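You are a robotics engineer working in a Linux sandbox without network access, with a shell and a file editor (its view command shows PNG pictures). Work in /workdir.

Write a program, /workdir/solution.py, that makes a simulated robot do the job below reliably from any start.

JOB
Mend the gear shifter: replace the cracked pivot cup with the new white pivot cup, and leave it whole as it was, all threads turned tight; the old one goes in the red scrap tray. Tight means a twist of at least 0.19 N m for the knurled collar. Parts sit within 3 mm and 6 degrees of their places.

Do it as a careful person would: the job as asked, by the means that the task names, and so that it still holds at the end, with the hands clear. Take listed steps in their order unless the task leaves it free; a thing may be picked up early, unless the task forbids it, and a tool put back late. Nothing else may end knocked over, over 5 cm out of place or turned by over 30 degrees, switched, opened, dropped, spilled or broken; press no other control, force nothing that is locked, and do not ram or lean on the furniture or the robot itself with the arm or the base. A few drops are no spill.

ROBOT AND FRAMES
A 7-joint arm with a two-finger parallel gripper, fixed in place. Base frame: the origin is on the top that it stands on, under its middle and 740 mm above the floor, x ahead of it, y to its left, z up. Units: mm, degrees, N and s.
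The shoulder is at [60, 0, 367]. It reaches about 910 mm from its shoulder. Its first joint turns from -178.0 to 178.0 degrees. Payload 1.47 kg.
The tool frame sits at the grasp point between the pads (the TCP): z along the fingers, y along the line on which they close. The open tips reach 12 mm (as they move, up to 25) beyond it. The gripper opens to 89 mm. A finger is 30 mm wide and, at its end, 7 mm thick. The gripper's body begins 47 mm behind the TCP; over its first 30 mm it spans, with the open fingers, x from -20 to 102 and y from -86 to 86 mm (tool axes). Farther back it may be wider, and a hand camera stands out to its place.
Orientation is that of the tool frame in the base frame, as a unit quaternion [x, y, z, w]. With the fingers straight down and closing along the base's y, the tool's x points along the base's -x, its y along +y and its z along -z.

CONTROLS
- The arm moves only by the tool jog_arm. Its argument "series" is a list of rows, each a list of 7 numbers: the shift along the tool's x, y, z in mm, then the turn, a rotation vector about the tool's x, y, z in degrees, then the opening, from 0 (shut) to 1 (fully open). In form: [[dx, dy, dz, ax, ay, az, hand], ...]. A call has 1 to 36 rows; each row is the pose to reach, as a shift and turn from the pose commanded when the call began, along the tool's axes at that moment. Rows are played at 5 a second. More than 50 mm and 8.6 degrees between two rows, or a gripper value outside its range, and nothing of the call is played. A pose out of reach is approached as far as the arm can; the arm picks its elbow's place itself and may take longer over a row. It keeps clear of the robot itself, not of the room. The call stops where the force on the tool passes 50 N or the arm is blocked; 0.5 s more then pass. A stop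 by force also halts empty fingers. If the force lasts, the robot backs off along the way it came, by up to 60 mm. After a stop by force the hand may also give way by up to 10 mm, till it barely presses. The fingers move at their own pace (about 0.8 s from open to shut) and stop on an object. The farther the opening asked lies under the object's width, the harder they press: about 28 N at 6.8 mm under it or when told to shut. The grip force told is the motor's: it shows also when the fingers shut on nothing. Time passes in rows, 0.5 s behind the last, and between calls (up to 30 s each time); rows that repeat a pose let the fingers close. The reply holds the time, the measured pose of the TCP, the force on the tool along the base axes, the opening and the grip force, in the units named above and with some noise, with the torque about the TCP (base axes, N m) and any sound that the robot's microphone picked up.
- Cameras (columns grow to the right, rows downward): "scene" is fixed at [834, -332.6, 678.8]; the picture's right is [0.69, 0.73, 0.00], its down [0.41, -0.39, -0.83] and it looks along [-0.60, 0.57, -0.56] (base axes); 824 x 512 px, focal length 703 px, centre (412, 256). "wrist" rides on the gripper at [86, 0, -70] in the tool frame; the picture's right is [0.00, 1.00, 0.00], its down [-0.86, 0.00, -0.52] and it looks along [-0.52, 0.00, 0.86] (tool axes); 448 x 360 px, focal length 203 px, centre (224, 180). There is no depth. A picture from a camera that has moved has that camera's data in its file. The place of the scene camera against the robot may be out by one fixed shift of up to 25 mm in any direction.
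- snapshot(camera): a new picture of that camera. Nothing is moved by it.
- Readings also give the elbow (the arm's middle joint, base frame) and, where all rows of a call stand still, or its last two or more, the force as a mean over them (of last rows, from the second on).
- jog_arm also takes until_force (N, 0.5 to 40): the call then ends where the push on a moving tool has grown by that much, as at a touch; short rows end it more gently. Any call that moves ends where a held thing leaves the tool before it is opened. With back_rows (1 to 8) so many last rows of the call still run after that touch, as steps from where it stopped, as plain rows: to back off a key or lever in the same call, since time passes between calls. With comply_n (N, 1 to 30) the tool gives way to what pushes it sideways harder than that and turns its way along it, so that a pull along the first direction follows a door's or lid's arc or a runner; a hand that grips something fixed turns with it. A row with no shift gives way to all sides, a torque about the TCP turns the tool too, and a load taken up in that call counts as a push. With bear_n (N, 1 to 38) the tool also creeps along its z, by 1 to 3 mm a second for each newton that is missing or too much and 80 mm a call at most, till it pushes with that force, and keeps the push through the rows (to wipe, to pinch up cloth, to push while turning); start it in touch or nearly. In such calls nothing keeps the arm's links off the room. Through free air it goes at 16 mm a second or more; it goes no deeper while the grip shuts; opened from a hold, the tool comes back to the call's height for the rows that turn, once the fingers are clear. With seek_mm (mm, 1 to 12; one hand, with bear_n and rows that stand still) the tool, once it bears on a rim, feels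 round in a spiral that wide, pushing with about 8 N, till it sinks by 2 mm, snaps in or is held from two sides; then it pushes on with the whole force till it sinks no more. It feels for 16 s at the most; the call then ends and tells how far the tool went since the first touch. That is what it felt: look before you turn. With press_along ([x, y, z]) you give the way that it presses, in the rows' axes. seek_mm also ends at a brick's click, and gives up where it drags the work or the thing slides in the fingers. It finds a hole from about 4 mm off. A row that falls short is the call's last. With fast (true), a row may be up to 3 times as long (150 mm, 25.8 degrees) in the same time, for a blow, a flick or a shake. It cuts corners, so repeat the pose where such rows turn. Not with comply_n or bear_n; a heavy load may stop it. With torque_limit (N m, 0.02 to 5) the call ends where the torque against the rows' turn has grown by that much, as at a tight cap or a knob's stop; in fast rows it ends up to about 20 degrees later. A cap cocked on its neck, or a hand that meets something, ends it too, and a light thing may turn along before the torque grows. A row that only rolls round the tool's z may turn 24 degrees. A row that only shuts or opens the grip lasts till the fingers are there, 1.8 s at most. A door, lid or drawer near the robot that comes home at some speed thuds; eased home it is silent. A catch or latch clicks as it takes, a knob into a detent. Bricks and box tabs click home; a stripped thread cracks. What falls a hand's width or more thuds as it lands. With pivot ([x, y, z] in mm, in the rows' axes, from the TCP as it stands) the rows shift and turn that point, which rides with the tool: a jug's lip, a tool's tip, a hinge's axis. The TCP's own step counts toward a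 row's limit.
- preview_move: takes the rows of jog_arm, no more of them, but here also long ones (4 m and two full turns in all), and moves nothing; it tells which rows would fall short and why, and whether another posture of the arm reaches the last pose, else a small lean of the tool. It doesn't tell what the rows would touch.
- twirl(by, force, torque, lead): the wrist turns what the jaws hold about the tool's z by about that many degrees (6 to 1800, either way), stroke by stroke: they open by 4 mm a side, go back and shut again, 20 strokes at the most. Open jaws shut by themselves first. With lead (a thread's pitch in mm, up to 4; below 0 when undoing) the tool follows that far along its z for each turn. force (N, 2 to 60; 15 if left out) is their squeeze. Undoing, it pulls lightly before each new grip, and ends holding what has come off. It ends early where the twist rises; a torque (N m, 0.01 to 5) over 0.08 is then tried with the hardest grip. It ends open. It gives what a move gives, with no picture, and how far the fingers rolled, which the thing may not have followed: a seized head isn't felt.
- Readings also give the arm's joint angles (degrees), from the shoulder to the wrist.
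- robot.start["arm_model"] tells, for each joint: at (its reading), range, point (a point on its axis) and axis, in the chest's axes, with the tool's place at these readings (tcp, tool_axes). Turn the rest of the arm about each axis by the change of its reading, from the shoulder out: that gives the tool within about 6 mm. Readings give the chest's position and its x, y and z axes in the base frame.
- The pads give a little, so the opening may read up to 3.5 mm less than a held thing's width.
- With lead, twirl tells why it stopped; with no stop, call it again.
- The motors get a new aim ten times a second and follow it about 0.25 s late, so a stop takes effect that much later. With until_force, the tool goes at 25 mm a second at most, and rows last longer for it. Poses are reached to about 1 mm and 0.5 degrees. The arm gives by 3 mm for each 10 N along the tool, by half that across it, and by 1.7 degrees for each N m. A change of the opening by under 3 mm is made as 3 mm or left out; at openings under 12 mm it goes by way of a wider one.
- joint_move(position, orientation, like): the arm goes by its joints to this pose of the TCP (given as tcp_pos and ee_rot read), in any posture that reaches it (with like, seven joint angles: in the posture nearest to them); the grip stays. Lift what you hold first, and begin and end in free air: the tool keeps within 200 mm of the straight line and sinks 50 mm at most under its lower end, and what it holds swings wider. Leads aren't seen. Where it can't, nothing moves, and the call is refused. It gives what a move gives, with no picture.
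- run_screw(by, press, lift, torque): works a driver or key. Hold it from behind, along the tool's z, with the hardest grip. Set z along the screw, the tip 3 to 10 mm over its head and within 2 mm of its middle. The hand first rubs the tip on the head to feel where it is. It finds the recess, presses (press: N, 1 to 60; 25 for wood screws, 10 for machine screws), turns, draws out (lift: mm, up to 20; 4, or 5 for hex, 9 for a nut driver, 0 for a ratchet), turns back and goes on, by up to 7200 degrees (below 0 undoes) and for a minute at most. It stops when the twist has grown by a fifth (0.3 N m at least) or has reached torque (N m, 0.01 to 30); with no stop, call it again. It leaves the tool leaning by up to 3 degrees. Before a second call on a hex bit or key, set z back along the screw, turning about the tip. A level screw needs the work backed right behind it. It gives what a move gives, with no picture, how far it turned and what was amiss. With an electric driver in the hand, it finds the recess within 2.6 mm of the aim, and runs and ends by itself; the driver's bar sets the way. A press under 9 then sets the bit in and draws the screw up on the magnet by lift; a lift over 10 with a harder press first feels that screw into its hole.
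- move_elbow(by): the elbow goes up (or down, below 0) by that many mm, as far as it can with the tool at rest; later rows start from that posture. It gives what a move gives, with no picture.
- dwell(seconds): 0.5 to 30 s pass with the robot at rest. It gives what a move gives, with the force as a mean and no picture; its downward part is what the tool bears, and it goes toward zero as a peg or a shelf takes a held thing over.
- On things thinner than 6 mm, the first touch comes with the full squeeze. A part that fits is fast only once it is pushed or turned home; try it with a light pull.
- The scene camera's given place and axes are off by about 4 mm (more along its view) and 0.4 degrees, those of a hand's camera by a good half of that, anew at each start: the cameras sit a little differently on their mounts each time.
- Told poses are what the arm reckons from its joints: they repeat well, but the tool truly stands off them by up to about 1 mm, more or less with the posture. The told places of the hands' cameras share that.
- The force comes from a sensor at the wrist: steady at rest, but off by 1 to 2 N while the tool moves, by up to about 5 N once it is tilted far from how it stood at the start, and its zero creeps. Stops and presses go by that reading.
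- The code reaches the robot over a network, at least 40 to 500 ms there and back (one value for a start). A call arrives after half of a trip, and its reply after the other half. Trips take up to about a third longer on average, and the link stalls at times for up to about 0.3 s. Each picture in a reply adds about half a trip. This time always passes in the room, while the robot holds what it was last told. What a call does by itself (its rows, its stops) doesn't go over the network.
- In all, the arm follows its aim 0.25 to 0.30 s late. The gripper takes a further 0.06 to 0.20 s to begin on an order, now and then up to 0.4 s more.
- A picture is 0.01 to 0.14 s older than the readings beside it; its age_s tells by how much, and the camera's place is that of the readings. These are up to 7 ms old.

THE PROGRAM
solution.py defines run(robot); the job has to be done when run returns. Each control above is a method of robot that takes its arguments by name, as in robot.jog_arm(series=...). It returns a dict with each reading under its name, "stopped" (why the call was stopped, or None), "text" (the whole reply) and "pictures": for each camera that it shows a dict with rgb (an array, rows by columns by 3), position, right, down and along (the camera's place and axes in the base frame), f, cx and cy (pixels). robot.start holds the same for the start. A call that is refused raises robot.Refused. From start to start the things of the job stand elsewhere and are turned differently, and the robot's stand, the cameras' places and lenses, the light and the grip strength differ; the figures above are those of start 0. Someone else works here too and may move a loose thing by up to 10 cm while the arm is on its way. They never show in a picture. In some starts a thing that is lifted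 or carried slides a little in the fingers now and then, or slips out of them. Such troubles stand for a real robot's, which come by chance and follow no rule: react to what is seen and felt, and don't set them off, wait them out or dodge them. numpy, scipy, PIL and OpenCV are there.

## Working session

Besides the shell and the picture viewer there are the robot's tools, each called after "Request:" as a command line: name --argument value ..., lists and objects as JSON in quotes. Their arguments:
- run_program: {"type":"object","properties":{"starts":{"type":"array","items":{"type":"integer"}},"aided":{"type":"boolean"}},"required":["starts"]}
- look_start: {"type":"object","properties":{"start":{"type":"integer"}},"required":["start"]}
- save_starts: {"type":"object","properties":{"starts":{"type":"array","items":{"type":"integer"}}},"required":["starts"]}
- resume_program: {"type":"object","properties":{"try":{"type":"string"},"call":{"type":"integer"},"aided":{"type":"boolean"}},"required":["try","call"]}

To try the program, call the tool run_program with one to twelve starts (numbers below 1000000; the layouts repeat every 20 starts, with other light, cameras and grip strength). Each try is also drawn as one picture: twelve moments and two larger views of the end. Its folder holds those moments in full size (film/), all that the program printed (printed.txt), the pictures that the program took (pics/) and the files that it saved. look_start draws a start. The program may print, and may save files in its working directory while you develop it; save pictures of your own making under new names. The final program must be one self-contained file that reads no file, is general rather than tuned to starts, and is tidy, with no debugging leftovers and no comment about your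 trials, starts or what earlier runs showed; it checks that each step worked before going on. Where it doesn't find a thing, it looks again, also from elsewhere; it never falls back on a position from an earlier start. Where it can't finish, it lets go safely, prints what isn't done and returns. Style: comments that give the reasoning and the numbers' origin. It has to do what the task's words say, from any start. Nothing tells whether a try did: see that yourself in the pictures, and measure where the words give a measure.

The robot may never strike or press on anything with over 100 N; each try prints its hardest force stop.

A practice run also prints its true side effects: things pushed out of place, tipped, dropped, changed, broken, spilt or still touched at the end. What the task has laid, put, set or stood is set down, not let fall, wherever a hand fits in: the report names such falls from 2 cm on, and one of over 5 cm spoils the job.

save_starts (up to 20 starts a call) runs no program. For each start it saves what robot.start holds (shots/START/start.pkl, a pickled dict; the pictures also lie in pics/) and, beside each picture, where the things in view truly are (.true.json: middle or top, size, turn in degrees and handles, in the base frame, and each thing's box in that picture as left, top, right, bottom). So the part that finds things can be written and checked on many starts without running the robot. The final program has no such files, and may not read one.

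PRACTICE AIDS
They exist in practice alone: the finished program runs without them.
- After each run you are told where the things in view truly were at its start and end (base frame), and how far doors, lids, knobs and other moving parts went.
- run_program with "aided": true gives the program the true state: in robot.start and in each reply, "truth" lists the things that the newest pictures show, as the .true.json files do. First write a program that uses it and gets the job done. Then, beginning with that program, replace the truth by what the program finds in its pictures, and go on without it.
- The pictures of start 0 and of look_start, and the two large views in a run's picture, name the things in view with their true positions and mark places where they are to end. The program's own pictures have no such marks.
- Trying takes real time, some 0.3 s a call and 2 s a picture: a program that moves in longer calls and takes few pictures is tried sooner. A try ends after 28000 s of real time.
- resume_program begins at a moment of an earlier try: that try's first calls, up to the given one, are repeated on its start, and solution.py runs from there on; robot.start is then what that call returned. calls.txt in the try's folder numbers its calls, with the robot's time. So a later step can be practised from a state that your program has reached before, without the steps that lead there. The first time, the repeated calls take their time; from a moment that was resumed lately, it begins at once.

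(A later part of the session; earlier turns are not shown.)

```bash
cd /workdir/dev; cat p2_arm.py
```

```text
# ------------------------------------------------------------------------------------ the robot

FULL_OPENING = 89.0
SHOULDER = np.array([60.0, 0.0, 367.0])
WRIST, WRIST_REACH = [0, 0, -275], 725      # in tool axes, and from the shoulder: by the arm's model
ROLLS = range(-150, 151, 15)    # the last joint ends at 175; the rest is for the elbow's own drift


def finger_reach(opening):
    """How far the tips stand beyond the TCP; felt by touching the table at these openings."""
    return float(np.interp(opening, [12, 30, 45, 57, 75, 89], [25.9, 25.7, 24.4, 22.8, 18.5, 13.1]))


def hand_boxes(opening):
    """Fingers, knuckles, body, side box, camera and its bracket as (low, high) in tool axes."""
    half, tip = opening / 2, finger_reach(opening)
    side = [((-15, half, tip - 18), (15, half + 8, tip)),
            ((-16, half, tip - 50), (16, half + 18, tip - 18)),
            ((-20, half, -90), (20, 62 + 0.27 * opening, -42))]
    mirrored = [((lo[0], -hi[1], lo[2]), (hi[0], -lo[1], hi[2])) for lo, hi in side]
    return side + mirrored + [((-20, -40, -77), (20, 40, -47)), ((-40, -62, -170), (40, 62, -77)),
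                              ((-64, -22, -135), (-40, 22, -77)), ((68, -22, -100), (110, 22, -58)),
                              ((40, -10, -130), (80, 10, -85))]


def hand_skin(opening):
    return np.vstack([box_skin(low, high) for low, high in hand_boxes(opening)])


def hand_pose(place, roll, lean=0.0):
    """The roll is the hand's yaw against the arm's plane, counted like the last joint."""
    return Pose(place, hand_axes(bearing(place - SHOULDER) + 180 - roll, lean))


def roll_of(pose):
    return wrap(bearing(pose.origin - SHOULDER) + 180 - yaw_and_lean(pose.axes)[0])


def overhead(pose, height):
    """That pose at another height, drawn in toward the shoulder where the arm would be too short."""
    pose = Pose(at_height(pose.origin, height), pose.axes)
    wrist = pose.apply(WRIST) - SHOULDER
    excess = np.hypot(*wrist[:2]) - np.sqrt(max((WRIST_REACH - 20) ** 2 - wrist[2] ** 2, 0))
    return pose.shifted(-max(excess, 0) * heading(bearing(wrist)))


def in_easy_reach(place, height):
    """The nearest point at that height where the upright hand can roll all round."""
    radius = np.clip(flat_distance(place, SHOULDER), 280, 580)
    return at_height(SHOULDER + radius * heading(bearing(place - SHOULDER)), height)


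def fractions(rows):
    count = max(int(np.ceil(rows)), 1)
    return np.arange(1, count + 1) / count


def between(start, end, step=30.0):
    """Poses on a straight way, at most `step` mm and 8 degrees (one row) apart."""
    shift, rotation = end.origin - start.origin, turn_vector(start.axes.T @ end.axes)
    return [Pose(start.origin + k * shift, start.axes @ turn(k * rotation))
            for k in fractions(max(np.linalg.norm(shift) / step, np.linalg.norm(rotation) / 8))]


def through(stations):
    return [pose for start, end in zip(stations, stations[1:]) for pose in between(start, end)]


class Kinematics:
    """The arm's joints, from the model that the robot reports."""

    def __init__(self, start):
        model, chest = start["arm_model"], np.array(start["chest position"])
        self.zero = np.array(model["at"])
        self.low, self.high = np.array(model["range"]).T
        self.points = np.array(model["point"] + [model["tcp"]]) + chest
        self.axes = unit(np.array(model["axis"]))
        self.tool = Rotation.from_matrix(np.array(model["tool_axes"]).T).as_matrix()

    def forward(self, joints):
        """Points on the joints' axes (last: the TCP), those axes, and the tool's axes."""
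        points, axes, tool = self.points.copy(), self.axes.copy(), self.tool
        for i, change in enumerate(joints - self.zero):
            r = turn(axes[i] * change)
            points[i + 1:] = (points[i + 1:] - points[i]) @ r.T + points[i]
            axes[i + 1:] = axes[i + 1:] @ r.T
            tool = r @ tool
        return points, axes, tool

    def solve(self, pose):
        """Joints for a pose, with the elbow up; None if the arm can't take it with some leeway."""
        if np.linalg.norm(pose.apply(WRIST) - SHOULDER) > WRIST_REACH:
            return None
        azimuth, roll = bearing(pose.origin - SHOULDER), roll_of(pose)
        for swing in (0, 80, -80):
            joints = self._descend(np.array([azimuth, 10, 0, 130, swing, 40, roll - swing]), pose)
            if joints is not None and self.leeway(joints) > 0:
                return joints
        return None

    def _descend(self, joints, pose):
        radian = 200                                    # mm that weigh as much as one radian
        give = np.array([1, 1, 0.1, 1, 1, 1, 1])        # a stiff third joint keeps the elbow up
        for _ in range(40):
            points, axes, tool = self.forward(joints)
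            error = np.r_[pose.origin - points[-1], radian * cv2.Rodrigues(pose.axes @ tool.T)[0].ravel()]
            if np.linalg.norm(error) < 0.5:
                return joints
            jacobian = np.hstack([np.cross(axes, points[-1] - points[:-1]), radian * axes]).T
            weighted = jacobian * give
            step = np.degrees(weighted.T @ np.linalg.solve(weighted @ jacobian.T + 30 * np.eye(6), error))
            joints = joints + step * min(1, 20 / max(np.abs(step).max(), 1e-9))
        return None

    def leeway(self, joints):
        """How far a posture is from trouble, roughly in mm of the hand's travel: from a joint's
        end, and from an elbow or wrist that has swung over, which no jog brings back."""
        to_end = np.minimum(joints - self.low, self.high - joints).min()
        wrist_bend = min(joints[5], joints[5] * np.cos(np.radians(joints[4])))
        return min(5 * (to_end - 1), 2 * (wrist_bend + 20), 135 - abs(joints[4]), 90 - abs(joints[2]))

    def forearm(self, joints):
        """Centres and radii of balls that cover the forearm and the wrist; the elbow stays high."""
        points, axes, _ = self.forward(joints)
        centres = np.vstack([points[4] - np.outer([180, 120, 60, 0], axes[4]),
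                             points[6] - np.outer([97, 48, 0], axes[6])])
        return centres, np.array([60, 60, 65, 62, 50, 48, 46])


class Arm:
    """The controls. `pose` is measured; `aim` is the commanded pose, from which a jog's rows start."""

    def __init__(self, robot):
        self.robot = robot
        self.held_width = None
        self._read(robot.start)
        self.aim, self.opening = self.pose, self.width

    def _read(self, reply):
        self.pose = Pose(reply["tcp_pos"], Rotation.from_quat(reply["ee_rot"]).as_matrix())
        self.height = self.pose.origin[2]
        self.joints = np.array(reply["joint angles"])
        self.twist = reply["wrist_torque"][2]
        self.width, self.squeeze = reply["grip_width"], reply["grip_force"]
        return reply["stopped"] or ""

    def _check_hold(self):
        """Emptied fingers either fall shut or reach their opening and stop pressing."""
        if self.held_width is not None and (self.width < 0.5 * self.held_width or self.squeeze < 1):
            self.held_width = None
            raise Failed("the part slipped out of the fingers")

    def _play(self, poses, make_up=True, **options):
        rows, rotation, start = [], np.zeros(3), self.aim
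        for pose in poses:
            short = turn_vector(start.axes.T @ pose.axes)
            rotation = min(short, short - 360 * unit(short), key=lambda r: np.linalg.norm(r - rotation))
            rows.append(np.r_[start.local(pose.origin), rotation, self.opening / FULL_OPENING].tolist())
        stopped = self._read(self.robot.jog_arm(series=rows, **options))
        felt = "asked" in stopped or "bear_n" in options

        # The reason for a stop also says where the commanded pose now is.
        self.aim = poses[-1]
        if "row's line" in stopped:
            way = unit(self.aim.origin - start.origin)
            self.aim = self.aim.shifted(way * ((self.pose.origin - self.aim.origin) @ way))
        miss = np.linalg.norm(self.aim.origin - self.pose.origin)
        astray = miss > 6 or np.linalg.norm(turn_vector(self.aim.axes.T @ self.pose.axes)) > 4
        if astray or "bear_n" in options or "measured one" in stopped:
            self.aim = self.pose

        if "left the tool" in stopped and self.held_width is None:
            stopped = ""                                # a soft part gave way as the fingers shut
        if (stopped or astray) and not felt:
            if make_up and not stopped and miss < 15:
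                return self._play(between(self.aim, poses[-1], 5), False, **options)
            self.rest()
            raise Failed(f"the arm fell short ({stopped or 'out of reach'})")
        self._check_hold()
        return felt

    def follow(self, poses, **options):
        """Go through poses a row apart. True if a touch or twist that was asked for ended it."""
        return any(self._play(poses[first:first + 36], **options) for first in range(0, len(poses), 36))

    def line(self, pose, step=30.0, **options):
        return self.follow(between(self.aim, pose, step), **options)

    def to_height(self, z, **options):
        return self.line(self.aim.raised(z - self.aim.origin[2]), **options)

    def roll(self):
        return self.joints[6] + wrap(roll_of(self.aim) - self.joints[6])

    def roll_to(self, roll, lead=0.0, **options):
        """Turn about the fingers (clockwise for a growing roll), advancing `lead` mm a turn."""
        angle = roll - self.roll()
        return self.follow([self.aim @ Pose([0, 0, lead * k * angle / 360], about_z(k * angle))
                            for k in fractions(abs(angle) / 20)], **options)

    def set_posture(self, pose, joints):
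        """Go by the joints. False if the robot refuses, as it does where there is little room."""
        try:
            reply = self.robot.joint_move(position=pose.origin.tolist(), like=joints.tolist(),
                                          orientation=Rotation.from_matrix(pose.axes).as_quat().tolist())
        except self.robot.Refused:
            return False
        stopped = self._read(reply)
        self.aim = self.pose if stopped else pose
        if stopped:
            self.rest()
            raise Failed(f"the arm fell short ({stopped})")
        self._check_hold()
        return True

    def set_opening(self, opening):
        self.held_width = None
        self.opening = opening
        self._play([self.aim] * 2)

    def grip(self, width):
        """Shut the fingers; true if they stopped on something of about that width."""
        self.set_opening(0.0)
        if abs(self.width - width) < 7 and self.squeeze > 1:    # pads and rubber give a few mm
            self.held_width = self.width
        return self.held_width is not None

    def rest(self, seconds=1.0):
        self._read(self.robot.dwell(seconds=seconds))
        self._check_hold()
```

```bash
cd /workdir/dev; cat p3_vision.py
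```

```text
# ----------------------------------------------------------------------------------- the things
# A shape is a list of convex pieces (colour, points). Each thing has its origin under the middle
# of its foot and z along its axis. The sizes were measured by fitting these shapes to pictures.

def lathe(colour, *profile):
    """A round piece from (height, radius) pairs; a single pair gives a face or a hole."""
    angles = np.linspace(0, 2 * np.pi, 32, endpoint=False)
    return colour, np.vstack([np.c_[r * np.cos(angles), r * np.sin(angles), np.full(32, z)] for z, r in profile])


def block(colour, half_x, half_y, bottom, top):
    return colour, box_skin((-half_x, -half_y, bottom), (half_x, half_y, top), 50)


def tilted(tilts, spacing):
    return [about_z(yaw) @ turn([tilt, 0, 0]) for tilt in tilts for yaw in range(0, 360, spacing)]


class Thing:
    """Something to be seen and kept clear of. Its pose is None while it is unknown."""

    def __init__(self, name, colour, shape, symmetry=None, solids=None):
        self.name, self.colour, self.shape = name, colour, shape
        self.symmetry = symmetry                # turn after which it looks the same; None if round
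        self.points = np.vstack([points for _, points in shape])
        self.height = self.points[:, 2].max()
        self.radius = np.abs(self.points[:, :2]).max(axis=0).mean()
        if solids is None and symmetry:
            solids = [box([0, 0, self.height / 2], self.points.max(axis=0) * [1, 1, 0.5])]
        self.solids = solids or [cylinder([0, 0, 0], UP, self.radius, self.height)]
        self.pose = None

    def centre(self, pose=None):
        return (pose or self.pose).apply([0, 0, self.height / 2])

    def top(self):
        return self.pose.apply(self.points)[:, 2].max()

    def attitudes(self):
        """Some of the ways in which it may be turned, close enough together for a fit to start."""
        return [about_z(yaw) for yaw in range(0, self.symmetry, 30)]

    def resting(self, place, axes):
        """Its pose when it rests on that place, turned like that."""
        lowest = (self.points @ axes[2]).min()
        return Pose(place - at_height(axes[:, 2] * self.height / 2, lowest), axes)

    def __call__(self, points):
        return distance_to(self.solids, self.pose.local(points))


class Part(Thing):
    """A round piece of the shifter. Built in, its foot is at the height `seat` and its lowest
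    `sunk` mm are hidden. The pads take it `pinch` above its foot, where it is `width` wide.
    Fallen over, it rests at one of its `tilts`."""

    def __init__(self, name, colour, shape, seat, pinch, width, sunk=0, tilts=(90,), solids=None):
        super().__init__(name, colour, shape, solids=solids)
        self.seat, self.pinch, self.width, self.sunk, self.tilts = seat, pinch, width, sunk, tilts
        self.opening = width + 21

    def attitudes(self):
        return [np.eye(3), turn([180, 0, 0])] + tilted(self.tilts, 45)

    def built_in(self):
        """What shows of it in the shifter."""
        shape = [(colour, np.maximum(points, [-np.inf, -np.inf, self.sunk]))
                 for colour, points in self.shape if points[:, 2].max() > self.sunk]
        return Thing(self.name, self.colour, shape)


def boot_shape(z=0):
    return [lathe("dark", (z, 28.1), (z + 15, 28.1), (z + 34.8, 15.9), (z + 42, 10.5))]


def cup_shape(colour):
    return [lathe(colour, (0, 14.7), (2, 15.1), (29, 15.1)),
            lathe(colour, (29, 15.1)), lathe(None, (29, 13.1)), lathe(colour, (0, 14.7)), lathe(None, (0, 10.2))]


def lever_shape(slide=0):
    """Stem, ball, shaft, the blue seat ring that rides `slide` above the ball, and threaded end."""
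    foot, top = 57 + slide, 69 + slide
    return [lathe("dark", (0, 5), (36, 5)), lathe(None, (36, 5), (41, 11), (47, 12.5), (53, 11), (57, 6)),
            lathe("dark", (57, 5.9), (foot, 5.9)), lathe("blue", (foot, 14.7), (top, 14.7)), lathe("blue", (top, 14.7)),
            lathe("dark", (top, 5.9), (113, 5.9)), lathe(None, (113, 5), (128.5, 5))]


COLLAR_SHAPE = [lathe("brass", (0, 24.8), (36, 24.8)),
                lathe("brass", (36, 24.4)), lathe(None, (36, 8.7)), lathe("brass", (0, 24.4)), lathe(None, (0, 20.8))]
RING_SHAPE = [lathe("blue", (0, 14.7), (12, 14.7))]
LEVER_SOLIDS = [cylinder([0, 0, 0], UP, 6, 128.5), cylinder([0, 0, 36], UP, 15, 33)]

HOUSING_SHAPE = [block("red", 95, 65, 0, 9.5), block("not red", 70.4, 48.5, 55.7, 55.7)]
HOUSING_SOLIDS = [box([0, 0, 8], [95, 65, 8]), box([0, 0, 32], [71, 49, 32]), cylinder([0, 0, 0], UP, 19, 85)]
HOLDER_SHAPE = [block("pale", 35, 35, 0, 40), block("pale", 35, 35, 40, 40), lathe(None, (40, 6.2))]
TRAY_SHAPE = [("red", np.vstack([block("red", 68, 52, 0, 0)[1], block("red", 74, 55, 30, 30)[1]]))]
TRAY_SOLIDS = [box(np.multiply(centre, [side, side, 1]), half) for side in (1, -1)
               for centre, half in (([71, 0, 15], [3, 55, 15]), ([0, 53, 15], [74, 2, 15]))]

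# The leaflet is a sheet that leans back on a foot plate, propped by two ribs.
SHEET = Pose([0, -21, 133], turn([60.6, 0, 0]))
LEAFLET_SHAPE = [block("pale", 210, 96, 0, 4), ("pale", SHEET.apply(block("pale", 210, 152, 0, 0)[1]))]
LEAFLET_SOLIDS = [box([0, 0, 2], [210, 96, 2]), box(SHEET.origin, [211, 153, 3], SHEET.axes),
                  box([0, 25, 95], [130, 107, 27], turn([107, 0, 0]))]

# The robot's own deck, foot, column and mast.
DECK = box([2, 38, 85], [130, 182, 17])
FOOT = lathe(None, (0, 105), (70, 105))
STAND_SOLIDS = [DECK, cylinder([0, 0, 0], UP, 105, 70), cylinder([60, 0, 100], UP, 65, 330),
                cylinder([-75, 165, 100], UP, 45, 800)]
STAND_SHAPE = [(None, box_skin((-130, -146, 68), (134, 230, 102), 50)), FOOT,
               (None, box_skin((0, -60, 100), (120, 60, 430), 50)),
               (None, box_skin((-105, 135, 100), (-45, 195, 700), 50))]


# ---------------------------------------------------------------------------------------- sight

def sample(image, pixels):
    """The image between its pixels; pixel i covers the coordinates i to i + 1."""
    grid = np.atleast_2d((pixels - 0.5).astype(np.float32).view(np.complex64)[..., 0])
    values = cv2.remap(image, grid.real.copy(), grid.imag.copy(), cv2.INTER_LINEAR)
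    return values.reshape(pixels.shape[:-1] + image.shape[2:])


def outward_normals(polygon):
    return unit((np.roll(polygon, -1, axis=0) - polygon)[:, ::-1] * [1, -1])


class View:
    """A picture of the hand camera. `free` is 1 where nothing known blocks the sight."""

    def __init__(self, picture, hand, mount, opening):
        self.hand, self.camera = hand, hand @ mount
        self.f, self.middle = picture["f"], np.array([picture["cx"], picture["cy"]])
        self.rgb = cv2.GaussianBlur(np.asarray(picture["rgb"], np.float32), (0, 0), 0.6)
        self.free = np.ones(self.rgb.shape[:2], np.float32)
        self.free[int(0.9 * len(self.free)):] = 0                       # the gripper's body
        self.hide([hand.apply(box_skin(low, high)) for low, high in hand_boxes(opening)[:7]])
        self.colours = {}

    def classify(self, table_rgb):
        """Rate each pixel for each colour. Ratios to the table's grey cancel cast and exposure;
        each ramp spans the gap between the values measured on that material and on the others."""
        red, green, blue = np.moveaxis(np.log((self.rgb / table_rgb + 0.06) / 1.06), -1, 0)
        light, rosy, yellow = (red + green + blue) / 3, red - green, green - blue
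        warm = cv2.GaussianBlur(red - blue, (0, 0), 0.8)
        maps = {"red": ramp(rosy - yellow, 0.15, 0.45) * ramp(rosy, 0.2, 0.4),
                "brass": ramp(yellow, 0.2, 0.42) * ramp(rosy - 0.45 * yellow, 0.08, 0.0),
                "brown": ramp(yellow, 0.2, 0.35) * ramp(rosy - 0.45 * yellow, -0.04, 0.05),
                "blue": ramp(yellow, -0.2, -0.45),
                "dark": ramp(light, -0.8, -1.3) * ramp(np.abs(warm), 0.6, 0.35),
                "pale": (np.maximum(ramp(warm, 0.03, 0.08), ramp(light, 0.25, 0.45))
                         * ramp(warm, 0.42, 0.3) * ramp(light, -1.4, -0.9)),
                "table": (ramp(np.abs(warm), 0.08, 0.04) * ramp(light, -1.1, -0.8) * ramp(light, 0.4, 0.25)
                          * ramp(ndimage.gaussian_gradient_magnitude(light, 1.2), 0.04, 0.02))}
        maps["not red"] = 1 - maps["red"]
        self.colours = {name: values.astype(np.float32) for name, values in maps.items()}

    def differs_from(self, other):
        """Whether something has moved by more than a pixel; grain and tremor give 8 grey levels."""
        near = np.ones((3, 3))
        change = self.rgb - np.clip(self.rgb, cv2.erode(other.rgb, near), cv2.dilate(other.rgb, near))
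        return np.abs(cv2.blur(change, (3, 3))).max() > 12

    def project(self, points):
        local = self.camera.local(points)
        return self.middle + self.f * local[..., :2] / np.maximum(local[..., 2:], 1)

    def hull(self, points):
        """Those of the points that span their outline, and their pixels."""
        ahead = np.flatnonzero(self.camera.local(points)[:, 2] > 10)
        if len(ahead) < 3:
            return ahead[:0], np.zeros((0, 2))
        pixels = self.project(points[ahead])
        corners = cv2.convexHull(pixels.astype(np.float32), returnPoints=False)[:, 0]
        return ahead[corners], pixels[corners]

    def hide(self, clouds):
        clear = np.ones_like(self.free)
        for points in clouds:
            corners, pixels = self.hull(points)
            if len(corners):
                cv2.fillConvexPoly(clear, pixels.astype(np.int32), 0)
        self.free = self.free * cv2.erode(clear, np.ones((5, 5)))

    def past(self, things, bounds=None):
        """This view without what those things cover, nor what lies beyond the table's bounds."""
        view = copy.copy(self)
        view.hide([thing.pose.apply(points) for thing in things for _, points in thing.shape])
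        if bounds:
            pixels = np.dstack(np.indices(self.free.shape)[::-1]) + 0.5 - self.middle
            rays = np.dstack([pixels, np.full(self.free.shape, self.f)]) @ self.camera.axes.T
            ground = self.camera.origin + rays * self.camera.origin[2] / np.maximum(-rays[..., 2:], 1e-3)
            view.free = view.free * (bounds(ground) > 0)
        return view

    def pieces(self, thing, pose):
        """(colour, corners, their pixels) of each piece, the farthest along the axis first."""
        level = pose.local(self.camera.origin)[2]
        found = []
        for colour, points in sorted(thing.shape, key=lambda piece: -abs(level - piece[1][:, 2].mean())):
            corners, pixels = self.hull(pose.apply(points))
            if len(corners) > 2:
                found.append((colour, points[corners], pixels))
        return found

    def overlap(self, thing, pose):
        """Shares of the thing's picture that show its colour and that can be seen, and the same
        for a band round it. It is drawn into a small window, so its size costs no time."""
        pieces = self.pieces(thing, pose)
        if not pieces:
            return np.zeros(4)
        pixels = np.clip(np.vstack([p for _, _, p in pieces]), -100, 2 * self.middle + 100)
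        scale = 48 / max(np.ptp(pixels, axis=0).max(), 1)
        shift = 32 - scale * (pixels.min(axis=0) + pixels.max(axis=0)) / 2
        warp = np.c_[scale * np.eye(2), shift + scale / 2 - 0.5]

        def window(image):
            return cv2.warpAffine(image, warp, (64, 64))

        def drawn(colours):
            mask = np.zeros((128, 128), np.uint8)
            for colour, _, polygon in pieces:
                corners = (32 * (polygon * scale + shift) - 8).astype(np.int32)
                cv2.fillConvexPoly(mask, corners, 255 * (colour in colours), shift=4)
            return cv2.resize(mask, (64, 64), interpolation=cv2.INTER_AREA) / np.float32(255)

        def shares(mask, colour):
            seen = mask * free
            return np.array([(seen * window(self.colours[colour])).sum(), seen.sum()]) / (mask.sum() + 1)

        free = window(self.free)
        colours = {colour for colour, _, _ in pieces}
        whole = drawn(colours)
        inside = [shares(drawn({colour}), colour) for colour in colours - {None}] or [np.zeros(2)]
        return np.r_[np.mean(inside, axis=0), shares(cv2.dilate(whole, np.ones((13, 13))) - whole, thing.colour)]

    def outline(self, thing, pose):
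        """Points of the thing (in its own axes) on its visible edges, and the edges' normals."""
        pieces = self.pieces(thing, pose)
        found = [np.zeros((0, 5))]
        for i, (_, corners, polygon) in enumerate(pieces):
            run = np.r_[0, np.cumsum(np.linalg.norm(np.roll(polygon, -1, axis=0) - polygon, axis=1))]
            stops = np.linspace(0, run[-1], int(np.clip(run[-1] / 2, 8, 160)), endpoint=False)
            part, side = np.modf(np.interp(stops, run, np.arange(len(run))))
            side = side.astype(int) % len(corners)
            points = corners[side] + part[:, None] * (np.roll(corners, -1, axis=0) - corners)[side]
            pixels = self.project(pose.apply(points))
            seen = sample(self.free, pixels) > 0.99
            for _, _, cover in pieces[i + 1:]:
                normals = outward_normals(cover)
                seen &= (pixels @ normals.T - (cover * normals).sum(axis=1)).max(axis=1) > 0.3
            found.append(np.c_[points, outward_normals(polygon)[side]][seen])
        return np.hsplit(np.vstack(found), [3])

    def edges(self, thing, pose, reach):
        """For each outline point, the clearest step in colour within about `reach` pixels."""
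        points, normals = self.outline(thing, pose)
        if not len(points):
            return points, normals, np.zeros((0, 2)), np.zeros(0)
        offsets = np.arange(-2.5 * reach - 1, 2.5 * reach + 1.1, 0.25)
        lines = self.project(pose.apply(points))[:, None] + offsets[:, None] * normals[:, None]
        along = (normals[:, ::-1] * [1, -1])[:, None]
        profile = np.mean([sample(self.rgb, lines + k * along) for k in (-1, 0, 1)], axis=0)
        slope = 4 * np.sqrt((ndimage.gaussian_filter1d(profile, 2, axis=1, order=1) ** 2).mean(axis=-1))
        peak = slope == ndimage.maximum_filter1d(slope, 3, axis=1)
        best = np.argmax(peak * slope / (slope + 10) * np.exp(-0.5 * (offsets / reach) ** 2), axis=1)
        rows = np.arange(len(points))
        strength = slope[rows, best] ** 2
        return points, normals, lines[rows, best], strength / (strength + 4 ** 2)   # grain gives 1 to 2


# How far a fit may change a pose: spreads of the shifts along, and turns about, x, y and z.
SLIDING = np.array([30, 30, 0, 0, 0, 0.0])
RISING = np.array([0, 0, 30, 0, 0, 0.0])
TURNING = np.array([0, 0, 0, 0, 0, 20.0])
TIPPING = np.array([0, 0, 0, 20, 20, 0.0])


def nudged(thing, pose, step):
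    return pose.turned(turn(step[3:]), thing.centre(pose)).shifted(step[:3])


def match(thing, pose, views):
    """Near 1 if the thing's colours fill its outline and end there; near 0 if not, or unseen."""
    shares = np.array([view.overlap(thing, pose) for view in views])
    inside, seen, around, seen_around = shares.sum(axis=0)
    return inside / (seen + 0.1) * ramp(shares[:, 1].max(), 0.05, 0.3) - (around + 0.05) / (seen_around + 0.1)


def fit_colours(thing, pose, views, freedom):
    """The pose nearby that matches best."""
    steps = np.diag([0.4 * thing.radius] * 3 + [15] * 3)[freedom > 0]
    simplex = np.vstack([np.zeros(len(steps)), np.eye(len(steps))])
    best = minimize(lambda x: -match(thing, nudged(thing, pose, x @ steps), views), simplex[0], method="Nelder-Mead",
                    options={"initial_simplex": simplex, "xatol": 0.04, "fatol": 0.01, "maxfev": 35 * len(steps)})
    return nudged(thing, pose, best.x @ steps)


def edge_misses(pose, views, edges):
    """By how many pixels each outline point misses its edge."""
    return np.concatenate([((view.project(pose.apply(points)) - pixels) * normals).sum(axis=1)
                           for view, (points, normals, pixels, _) in zip(views, edges)])


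def fit_outline(thing, views, posed, count, reaches=(3, 2, 1, 1)):
    """Choose `count` numbers, each expected within about 1 of 0, so that the outline at
    posed(numbers) lies on edges. Returns the pose and the share of its outline that does."""
    numbers = np.zeros(count)
    for reach in reaches:
        pose = posed(numbers)
        edges = [view.edges(thing, pose, reach) for view in views]
        weights = np.concatenate([edge[3] for edge in edges])
        for _ in range(4):
            misses = edge_misses(posed(numbers), views, edges)
            slopes = np.array([edge_misses(posed(numbers + 1e-3 * e), views, edges) - misses for e in np.eye(count)])
            weighted = 1e3 * slopes * weights / (1 + (misses / (0.4 * reach)) ** 2)   # stray edges count little
            numbers -= np.linalg.solve(1e3 * weighted @ slopes.T + np.eye(count), weighted @ misses + numbers)
    pose = posed(numbers)
    return pose, (weights * (np.abs(edge_misses(pose, views, edges)) < 1)).sum() / (len(weights) + 5)


def fit_edges(thing, pose, views, freedom, **options):
    steps = np.diag(freedom)[freedom > 0]
    return fit_outline(thing, views, lambda x: nudged(thing, pose, x @ steps), len(steps), **options)


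class Grid:
    """A square of level points, for maps seen from above."""

    def __init__(self, middle, half, spacing):
        ticks = np.arange(-half, half + 1, spacing)
        self.spacing = spacing
        self.points = np.stack(np.meshgrid(ticks + middle[0], ticks + middle[1], [0.0]), -1)[:, :, 0]

    def gather(self, views, colour, height=0.0):
        """In how many views each point shows that colour, and in how many it can be seen."""
        shown = seen = 0
        for view in views:
            pixels = view.project(self.points + height * UP)
            free = sample(view.free, pixels)
            shown, seen = shown + free * sample(view.colours[colour], pixels), seen + free
        return shown, seen

    def blobs(self, views, colour, height, radius):
        """High where a patch of that colour and size stands out from what is round it."""
        maps = self.gather(views, colour, height)

        def share(width):
            shown, seen = (cv2.GaussianBlur(m, (0, 0), width / self.spacing) for m in maps)
            return shown / (seen + 0.3)
        return np.maximum(share(0.6 * radius) - share(1.8 * radius), 0)

    def peaks(self, values, count):
        rows, columns = np.nonzero((values == ndimage.maximum_filter(values, 7)) & (values > 0.02))
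        best = np.argsort(-values[rows, columns])[:count]
        return self.points[rows[best], columns[best]]


def rated(thing, pose, views, freedom):
    """The pose after a fit to the edges, and how well colours and edges then agree (0 to 1)."""
    pose, share = fit_edges(thing, pose, views, freedom)
    return pose, 0.4 * match(thing, pose, views) + 0.6 * share


def best_fit(thing, guesses, views, freedom, keep=4):
    """Refine the most promising guesses; returns the best pose and its rating. Colours draw a
    guess in from farther off, but a good guess is safer with the edges alone."""
    results = []
    for guess in sorted(guesses, key=lambda pose: -match(thing, pose, views))[:keep]:
        spins = not thing.symmetry and abs(guess.axis[2]) > 0.999
        free = freedom * (TURNING == 0) if spins else freedom
        results += [rated(thing, pose, views, free) for pose in (guess, fit_colours(thing, guess, views, free))]
    return max(results, key=lambda result: result[1], default=(None, 0))


def find_table(views, grid):
    """Which points of the grid make up the largest even grey area."""
    shown, seen = grid.gather(views, "table")
    labels, _ = ndimage.label(ndimage.binary_opening(shown > 0.5 * seen + 0.2, iterations=2))
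    return labels == 1 + np.argmax(np.bincount(labels.ravel(), minlength=2)[1:])


def fence(points, axes, margin=0):
    """An obstacle: all that is outside the level rectangle with these axes round the points."""
    low, high = (points @ axes).min(axis=0) - margin, (points @ axes).max(axis=0) + margin
    return lambda p: np.minimum(p @ axes - low, high - p @ axes)[..., :2].min(axis=-1)


def calibrate(shifter, views, mount):
    """Fit the camera's mount and the shifter's pose together. Seen from several sides, an error
    of the mount goes round with the hand while the shifter stays, which tells the two apart."""
    start, fitted = shifter.pose, [mount]

    def posed(x):
        fitted[0] = mount @ Pose(3 * x[:3], turn(0.3 * x[3:6]))
        for view in views:
            view.camera = view.hand @ fitted[0]
        return nudged(shifter, start, np.r_[10 * x[6:8], 0, 0, 0, 5 * x[8]])
    shifter.pose, share = fit_outline(shifter, views, posed, 9, reaches=(8, 5, 3, 2, 1, 1))
    return fitted[0], share
```

```bash
cd /workdir/dev; cat p4_place.py
```

```text
# -------------------------------------------------------------------------------- the workplace

SURVEY_HEIGHT = 480       # the hand is far above everything here, and the arm still reaches 590 out
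SURE = 0.47               # fits of a thing that is there rate 0.55 to 0.9, those of other things below 0.4


def price(gaps):
    """What the gaps along a way cost. 35 mm is ample; 10 mm is worth a long detour."""
    if min(gaps) <= 2:
        return np.inf
    prices = 200 / np.minimum(gaps, 35) - 200 / 35
    return prices.max() + prices.mean()


def roomiest(options, tightness):
    """Of (cost, option) pairs, the cheapest once the price of its tightness is added."""
    best, lowest = None, np.inf
    for cost, option in sorted(options, key=lambda pair: pair[0]):
        if cost >= lowest:
            break
        cost += tightness(option)
        if cost < lowest:
            best, lowest = option, cost
    if best is None:
        raise NoRoom("the hand has no room there")
    return best


class Workplace:
    """What is known of the room, and how the hand gets about in it and looks at it."""

    def __init__(self, robot):
        self.robot, self.arm, self.kinematics = robot, Arm(robot), Kinematics(robot.start)
        picture = robot.start["pictures"]["wrist"]
        axes = Rotation.from_matrix(np.c_[picture["right"], picture["down"], picture["along"]]).as_matrix()
        self.mount = self.told_mount = self.arm.pose.inverse() @ Pose(picture["position"], axes)

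        self.stand = Thing("robot's stand", None, STAND_SHAPE, solids=STAND_SOLIDS)
        self.stand.pose = Pose([0, 0, 0])
        self.housing = Thing("shifter", "red", HOUSING_SHAPE, 180, HOUSING_SOLIDS)
        self.leaflet = Thing("leaflet", "pale", LEAFLET_SHAPE, 360, LEAFLET_SOLIDS)
        self.tray = Thing("scrap tray", "red", TRAY_SHAPE, 180, TRAY_SOLIDS)
        self.holder = Thing("lever holder", "pale", HOLDER_SHAPE, 90)
        # The pinches keep the palm above the lever's top and the fingertips above the neck.
        # The boot is 57 mm wide, but hollow rubber: off the collar, it gives by 9 mm in the grip.
        self.boot = Part("dust boot", "dark", boot_shape(), seat=100, pinch=6, width=53, tilts=(90, 123))
        self.collar = Part("collar", "brass", COLLAR_SHAPE, seat=76, pinch=27, width=50)
        self.lever = Part("lever", "blue", LEVER_SHAPE, seat=37.5, pinch=85, width=12, sunk=57, solids=LEVER_SOLIDS)
        self.old_cup = Part("cracked cup", "brown", cup_shape("brown"), seat=66, pinch=25, width=30, sunk=19)
        self.new_cup = Part("white cup", "pale", cup_shape("pale"), seat=66, pinch=25, width=30, sunk=19)
        self.things = [self.stand, self.housing, self.leaflet, self.tray, self.holder,
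                       self.boot, self.collar, self.lever, self.old_cup, self.new_cup]

        self.held = self.grip = None            # the carried part, and its pose in the tool's axes
        self.table_rgb = self.table_points = self.table_axes = self.table_edge = self.bare = None
        self.walls = []

    def known(self, but=()):
        return [thing for thing in self.things if thing.pose and thing is not self.held and thing not in but]

    def pile(self, place):
        """The things that stand on or in one another at that place."""
        return [thing for thing in self.known() if flat_distance(thing.pose.origin, place) < 15]

    def on_shifter(self, part):
        return flat_distance(part.pose.origin, self.housing.pose.origin) < 0.1 and part is not self.held

    # ---- getting about

    def tightness(self, poses, but=()):
        """The price of the gaps that hand, load and forearm leave at these poses, and of a cramped
        posture; infinite if they meet something or are out of reach."""
        skin = hand_skin(self.held.opening if self.held else self.arm.opening)
        body = skin[skin[:, 2] < 0]
        if self.held:
            skin = np.vstack([skin, self.grip.apply(self.held.points[::4])])
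        obstacles = self.known(but) + self.walls
        cost = price([min(distance_to(obstacles, pose.apply(skin)).min(), table_top(pose.apply(body)).min())
                      for pose in poses])
        obstacles = self.known([self.stand]) + self.walls + [DECK, table_top]   # it minds its column itself
        gaps, leeways = [], []
        for pose in poses[::3]:
            joints = self.kinematics.solve(pose) if cost < np.inf else None
            if joints is None:
                return np.inf
            centres, radii = self.kinematics.forearm(joints)
            gaps.append((distance_to(obstacles, centres) - radii).min())
            leeways.append(self.kinematics.leeway(joints))
        return cost + price(gaps) + price(leeways)

    def choose(self, options, but=()):
        """The best of (cost, hand pose) pairs that can be reached from above."""
        def way_up(pose):
            heights = np.arange(pose.origin[2] + 90, 400, 30)
            return [pose.raised(rise) for rise in (0, 20, 40, 60)] + [overhead(pose, z) for z in heights]
        return roomiest(options, lambda pose: self.tightness(way_up(pose), but))

    def hover(self, hand, things):
        """That hand pose, raised until fingers and load are well above those things."""
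        lowest = hand.apply(self.grip.apply(self.held.points) if self.held else hand_skin(0))[:, 2].min()
        return hand.raised(max([thing.top() + 25 - lowest for thing in things] + [60]))

    def level_way(self, target, height, bulge):
        """Poses from over the hand to over the target, bowed sideways; the wrist never passes its end."""
        start, end = overhead(self.arm.aim, height), overhead(target, height)
        chord = end.origin - start.origin
        first = np.r_[self.arm.roll(), yaw_and_lean(start.axes)[1]]
        change = np.r_[roll_of(end), yaw_and_lean(end.axes)[1]] - first
        stations = [start]
        for k in fractions(max((np.linalg.norm(chord) + 2 * abs(bulge)) / 58, np.linalg.norm(change) / 30)):
            roll, *lean = first + k * change
            place = start.origin + k * chord + bulge * np.sin(np.pi * k) * unit(np.cross(UP, chord))
            stations.append(hand_pose(place, roll) @ Pose([0, 0, 0], turn(lean)))
        return [start] + through(stations)

    def kept_low(self, way, lowest):
        """The same way as low as there is room, so that a load that slips has little height to fall."""
        heights = []
        for pose in way:
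            height, allowed = pose.origin[2], self.tightness([pose]) + 2
            while height > lowest and self.tightness([overhead(pose, height - 10)]) < allowed:
                height = max(height - 10, lowest)
            heights.append(height)
        heights = ndimage.maximum_filter1d(heights, 3)      # clear between the poses as well
        return [overhead(pose, height) for pose, height in zip(way, heights)]

    def straighten(self):
        """Get out of a contorted posture; the joint move plans its own way, given some room."""
        pose = hand_pose(in_easy_reach(self.arm.aim.origin, 330), 0)
        for _ in range(3):
            if self.arm.set_posture(pose, self.kinematics.solve(pose)):
                return
            self.arm.line(self.arm.aim.raised(50))

    def travel(self, target):
        """Go up, across and down to a pose in free air. Loose things may not be where they were
        last seen, so on any longer way the empty hand keeps above the tallest of them."""
        def climb(pose, first, last):
            return [overhead(pose, first + k * (last - first)) for k in fractions(abs(last - first) / 55)[:-1]]

        if self.kinematics.leeway(self.arm.joints) < 0:
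            self.straighten()
        start = self.arm.aim
        lowest = max(start.origin[2], target.origin[2])
        if flat_distance(start.origin, target.origin) > 30:
            above_all = self.hover(Pose([0, 0, 0], target.axes), self.known([self.stand, self.leaflet]))
            lowest = max(lowest, above_all.origin[2])
        ways = [((height - lowest + abs(bulge)) / 40, (height, bulge)) for bulge in (0, 100, -100, 200, -200)
                for height in np.arange(lowest, max(lowest, SURVEY_HEIGHT) + 1, 35)]
        way = self.level_way(target, *roomiest(ways, lambda way: self.tightness(self.level_way(target, *way)[::-1])))
        if self.held:
            way = self.kept_low(way, min(start.origin[2], target.origin[2]))
        self.arm.follow(through([start] + climb(start, start.origin[2], way[0].origin[2]) + way[:1] + way))
        self.arm.set_posture(way[-1], self.kinematics.solve(way[-1]))   # undoes the elbow's drift
        if np.linalg.norm(way[-1].origin - target.origin) > 0.1:
            self.arm.follow(through([self.arm.aim] + climb(target, way[-1].origin[2], target.origin[2]) + [target]))

    # ---- looking

    def look(self):
        view = View(self.robot.snapshot(camera="wrist")["pictures"]["wrist"], self.arm.pose, self.mount, self.arm.width)
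        if self.held:
            view.hide([(self.arm.pose @ self.grip).apply(points) for _, points in self.held.shape])
        view.classify(np.median(view.rgb, axis=(0, 1)) if self.table_rgb is None else self.table_rgb)
        return view

    def panorama(self, place, count=3):
        """Pictures all round from high above a place, or from as near to that as the arm gets."""
        place = in_easy_reach(place, SURVEY_HEIGHT)
        rolls = ((np.arange(count) + 0.5) * 360 / count - 180) * (-1 if self.arm.roll() > 0 else 1)
        self.travel(hand_pose(place, rolls[0]))
        views = [self.look()]
        for roll in rolls[1:]:
            self.arm.line(hand_pose(place, roll))
            views.append(self.look())
        return views

    def look_at_rest(self, colour):
        """A picture, taken once nothing of that colour rolls about any more."""
        view = self.look()
        for _ in range(10):
            self.arm.rest(3)
            before, view = view, self.look()
            change = cv2.blur((view.colours[colour] - before.colours[colour]) * view.free, (3, 3))
            if np.abs(change).max() < 0.6:
                break
        return view

    def close_ups(self, place, colour):
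        """Pictures of a place from three sides, from as near as the hand has room."""
        inward = unit(at_height(self.housing.pose.origin - place, 0))
        place = place + (self.held.pinch if self.held else 0) * UP
        views = []
        for roll in (100, 0, -100) if self.arm.roll() > 0 else (-100, 0, 100):
            self.travel(self.choose([(rise / 8 + aside / 8 + abs(more) / 10,
                                      hand_pose(place + rise * UP + aside * inward, roll + more))
                                     for rise in (110, 160, 240, 360) for aside in (0, 60, 120, 200)
                                     for more in (0, 35, -35)]))
            views.append(self.look() if views else self.look_at_rest(colour))
        return views

    def lookouts(self, first):
        """That place, and then others spread over the table but well away from its walls."""
        places = [first]
        for place in sorted(self.bare, key=lambda p: flat_distance(p, first)):
            if (self.table_edge(place) > 150 and 280 < flat_distance(place, SHOULDER) < 580
                    and min(flat_distance(place, other) for other in places) > 220):
                places.append(place)
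        return places

    def look_alikes(self, thing):
        """The leaflet shows pictures of all the parts; the robot is both dark and pale."""
        return [other for other in self.known([thing])
                if other in (self.stand, self.leaflet) or other.colour == thing.colour]

    def sight(self, thing):
        """Take one picture. If the thing is about where it should be, update its pose and say so."""
        views = [self.look().past(self.look_alikes(thing))]
        if self.on_shifter(thing):
            seated = Pose(at_height(thing.pose.origin, thing.seat))
            pose, rating = best_fit(thing.built_in(), [seated, seated.raised(8)], views, RISING)
            if abs(pose.origin[2] - thing.seat) < 2.5:
                pose = seated
        else:
            pose, rating = best_fit(thing, [thing.pose], views, SLIDING + TURNING * (thing is not self.lever))
        if rating > SURE:
            thing.pose = pose
        return rating > SURE

    def recognise(self, thing, views, grid, attitudes, levels=(0,), freedom=SLIDING + TURNING, keep=4):
        """The likeliest pose of the thing over that grid, resting at one of these heights."""
        guesses = [thing.pose] if thing.pose else []
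        for level in levels:
            for axes in attitudes:
                height = thing.centre(thing.resting(level * UP, axes))[2]
                peaks = grid.peaks(grid.blobs(views, thing.colour, height, thing.radius), 6)
                guesses += [thing.resting(peak + level * UP, axes) for peak in peaks if self.table_edge(peak) > -30]
        return best_fit(thing, guesses, views, freedom, keep)

    def inspect(self, thing, place):
        """Measure from close by how a thing stands, leans or lies at about that place."""
        views = [view.past(self.look_alikes(thing)) for view in self.close_ups(place, thing.colour)]
        grid, level = Grid(place, 140, 4), SLIDING + TURNING
        if isinstance(thing, Part):                     # it may also have fallen onto something
            pose, _ = self.recognise(thing, views, grid, thing.attitudes(), (0, 50), level + RISING, 10)
            results = []
            # Only its holes tell a part's ends apart. More freedom has to earn a clearly better fit.
            for guess in (pose, pose @ Pose([0, 0, thing.height], turn([180, 0, 0]))):
                on_table = thing.resting(at_height(thing.centre(guess), 0), guess.axes)
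                results += [(0.08, *rated(thing, on_table, views, level)),
                            (0.04, *rated(thing, guess, views, level + RISING)),
                            (0.00, *rated(thing, guess, views, level + RISING + TIPPING))]
            _, pose, rating = max(results, key=lambda result: result[0] + result[2])
        else:
            pose, rating = self.recognise(thing, views, grid, thing.attitudes())
        if rating > SURE:
            thing.pose = pose
        return rating > SURE

    def search(self, thing):
        """Find a thing that has fallen or been moved: first where it last was, then all over."""
        last = thing.centre()
        if self.inspect(thing, last):
            return
        for place in self.lookouts(last):
            views = [view.past(self.look_alikes(thing), self.table_edge) for view in self.panorama(place)]
            pose, rating = self.recognise(thing, views, Grid(place, 500, 5), thing.attitudes())
            if rating > SURE / 2 and self.inspect(thing, thing.centre(pose)):
                return
        raise Failed(f"the {thing.name} is nowhere to be seen")

    def review(self):
        """Look whether somebody has moved any of the loose things, perhaps into the hand's way."""
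        views = self.panorama(self.housing.pose.origin, 6)
        for thing in self.known([self.stand, self.housing, self.leaflet]):
            if not self.on_shifter(thing):
                pose, rating = self.recognise(thing, [view.past(self.look_alikes(thing)) for view in views],
                                              Grid(thing.centre(), 140, 5), [thing.pose.axes])
                if rating > SURE and flat_distance(pose.origin, thing.pose.origin) > 20:
                    thing.pose = pose

    # ---- the first look round

    def map_table(self, views):
        """The table's edge, and the places on it that are bare for 45 mm all round."""
        grid = Grid(views[0].hand.origin, 800, 5)
        table = find_table([view.past([self.stand]) for view in views], grid)
        self.bare = grid.points[::4, ::4][grid.spacing * ndimage.distance_transform_edt(table)[::4, ::4] > 45]
        self.table_points = np.vstack([grid.points[table], FOOT[1]])
        self.table_axes = about_z(cv2.minAreaRect(self.table_points[:, :2].astype(np.float32))[2])
        self.table_edge = fence(self.table_points, self.table_axes)

    def refit_mount(self, shifter, views):
        """The told place of the camera is some mm out. True if the shifter's outline then fits."""
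        mount, share = calibrate(shifter, [view.past([self.stand]) for view in views], self.told_mount)
        if share < 0.55:                                # 0.7 to 0.9 on the real shifter
            return False
        self.mount = mount
        return True

    def spot_shifter(self, shifter, views):
        """It shows as a dark knob above a red plate. The bare table round it gives the grey."""
        views = [view.past([self.stand]) for view in views]
        grid = Grid(views[0].hand.origin, 600, 5)
        places = grid.peaks(np.sqrt(grid.blobs(views, "dark", 120, 28) * grid.blobs(views, "red", 5, 110)), 4)
        guesses = [shifter.resting(place, axes) for place in places for axes in shifter.attitudes()]
        shifter.pose, rating = best_fit(shifter, guesses, views, SLIDING + TURNING)
        if rating < 0.35 or not self.refit_mount(shifter, views):
            return False
        ring = shifter.pose.apply(lathe(None, (0, 135), (0, 150))[1])
        samples = [sample(view.rgb, view.project(ring))[sample(view.free, view.project(ring)) > 0.99] for view in views]
        self.table_rgb = np.median(np.vstack(samples), axis=0)
        return True

    def update(self, views):
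        for view in views:
            view.camera = view.hand @ self.mount
            view.classify(self.table_rgb)

    def find_shifter(self, shifter):
        self.arm.line(overhead(self.arm.aim, SURVEY_HEIGHT))
        views = self.panorama(self.arm.aim.origin)
        self.map_table(views)
        if not (self.spot_shifter(shifter, views)
                or any(self.spot_shifter(shifter, self.panorama(place, 6)) for place in self.lookouts(self.arm.aim.origin))):
            raise Failed("the shifter is nowhere to be seen")

    def find(self, thing, views):
        """Find a thing in these pictures, or else in more of them, which are added to the list.
        From this far, only the place of a small part can be told, not which way up it is."""
        middle = self.housing.pose.origin
        attitudes = thing.attitudes() if thing.symmetry else [np.eye(3)]
        for place in self.lookouts(middle):
            if place is not middle:
                views += self.panorama(place)
            pose, rating = self.recognise(thing, [view.past(self.known(), self.table_edge) for view in views],
                                          Grid(middle, 800, 5), attitudes)
            if rating > SURE:
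                thing.pose = pose
                return True
        return False

    def survey(self):
        """Find everything, and measure the shifter's axis to within half a millimetre."""
        for thing in self.things[1:]:
            thing.pose = None
        shifter = Thing("shifter", "red", HOUSING_SHAPE + boot_shape(self.boot.seat), 180)
        self.find_shifter(shifter)
        outward = heading(bearing(shifter.pose.origin - SHOULDER))      # farther out, the deck hides less
        views = self.panorama(SHOULDER + max(flat_distance(shifter.pose.origin, SHOULDER), 400) * outward, 6)
        if not self.spot_shifter(shifter, views):
            raise Failed("the shifter is not where it first seemed to be")
        self.housing.pose = shifter.pose
        self.update(views)
        self.map_table(views)
        if not self.find(self.leaflet, views):
            raise Failed("the leaflet, which the arm must keep clear of, is nowhere to be seen")
        # A wall may stand at any side of the table but the one from which the leaflet is read.
        # By touch, it is at least 12 mm beyond the end of the table's even grey.
        reader = self.leaflet.pose.apply([0, -1000, 0])
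        self.walls = [fence(np.vstack([self.table_points, reader]), self.table_axes, 12)]

        close = []
        for roll, height in ((135, 215), (45, 190), (-45, 215), (-135, 190)):
            move = self.arm.line if close else self.travel
            move(hand_pose(at_height(shifter.pose.origin, height), roll))
            close.append(self.look())
        if not self.refit_mount(shifter, close):
            raise Failed("the shifter does not look as it should")
        self.housing.pose = shifter.pose
        for part in (self.old_cup, self.lever, self.collar, self.boot):
            part.pose = Pose(at_height(shifter.pose.origin, part.seat))
        self.update(views)
        for thing in (self.tray, self.holder, self.new_cup):
            if not self.find(thing, views) and thing is not self.holder:
                raise Failed(f"the {thing.name} is nowhere to be seen")
```

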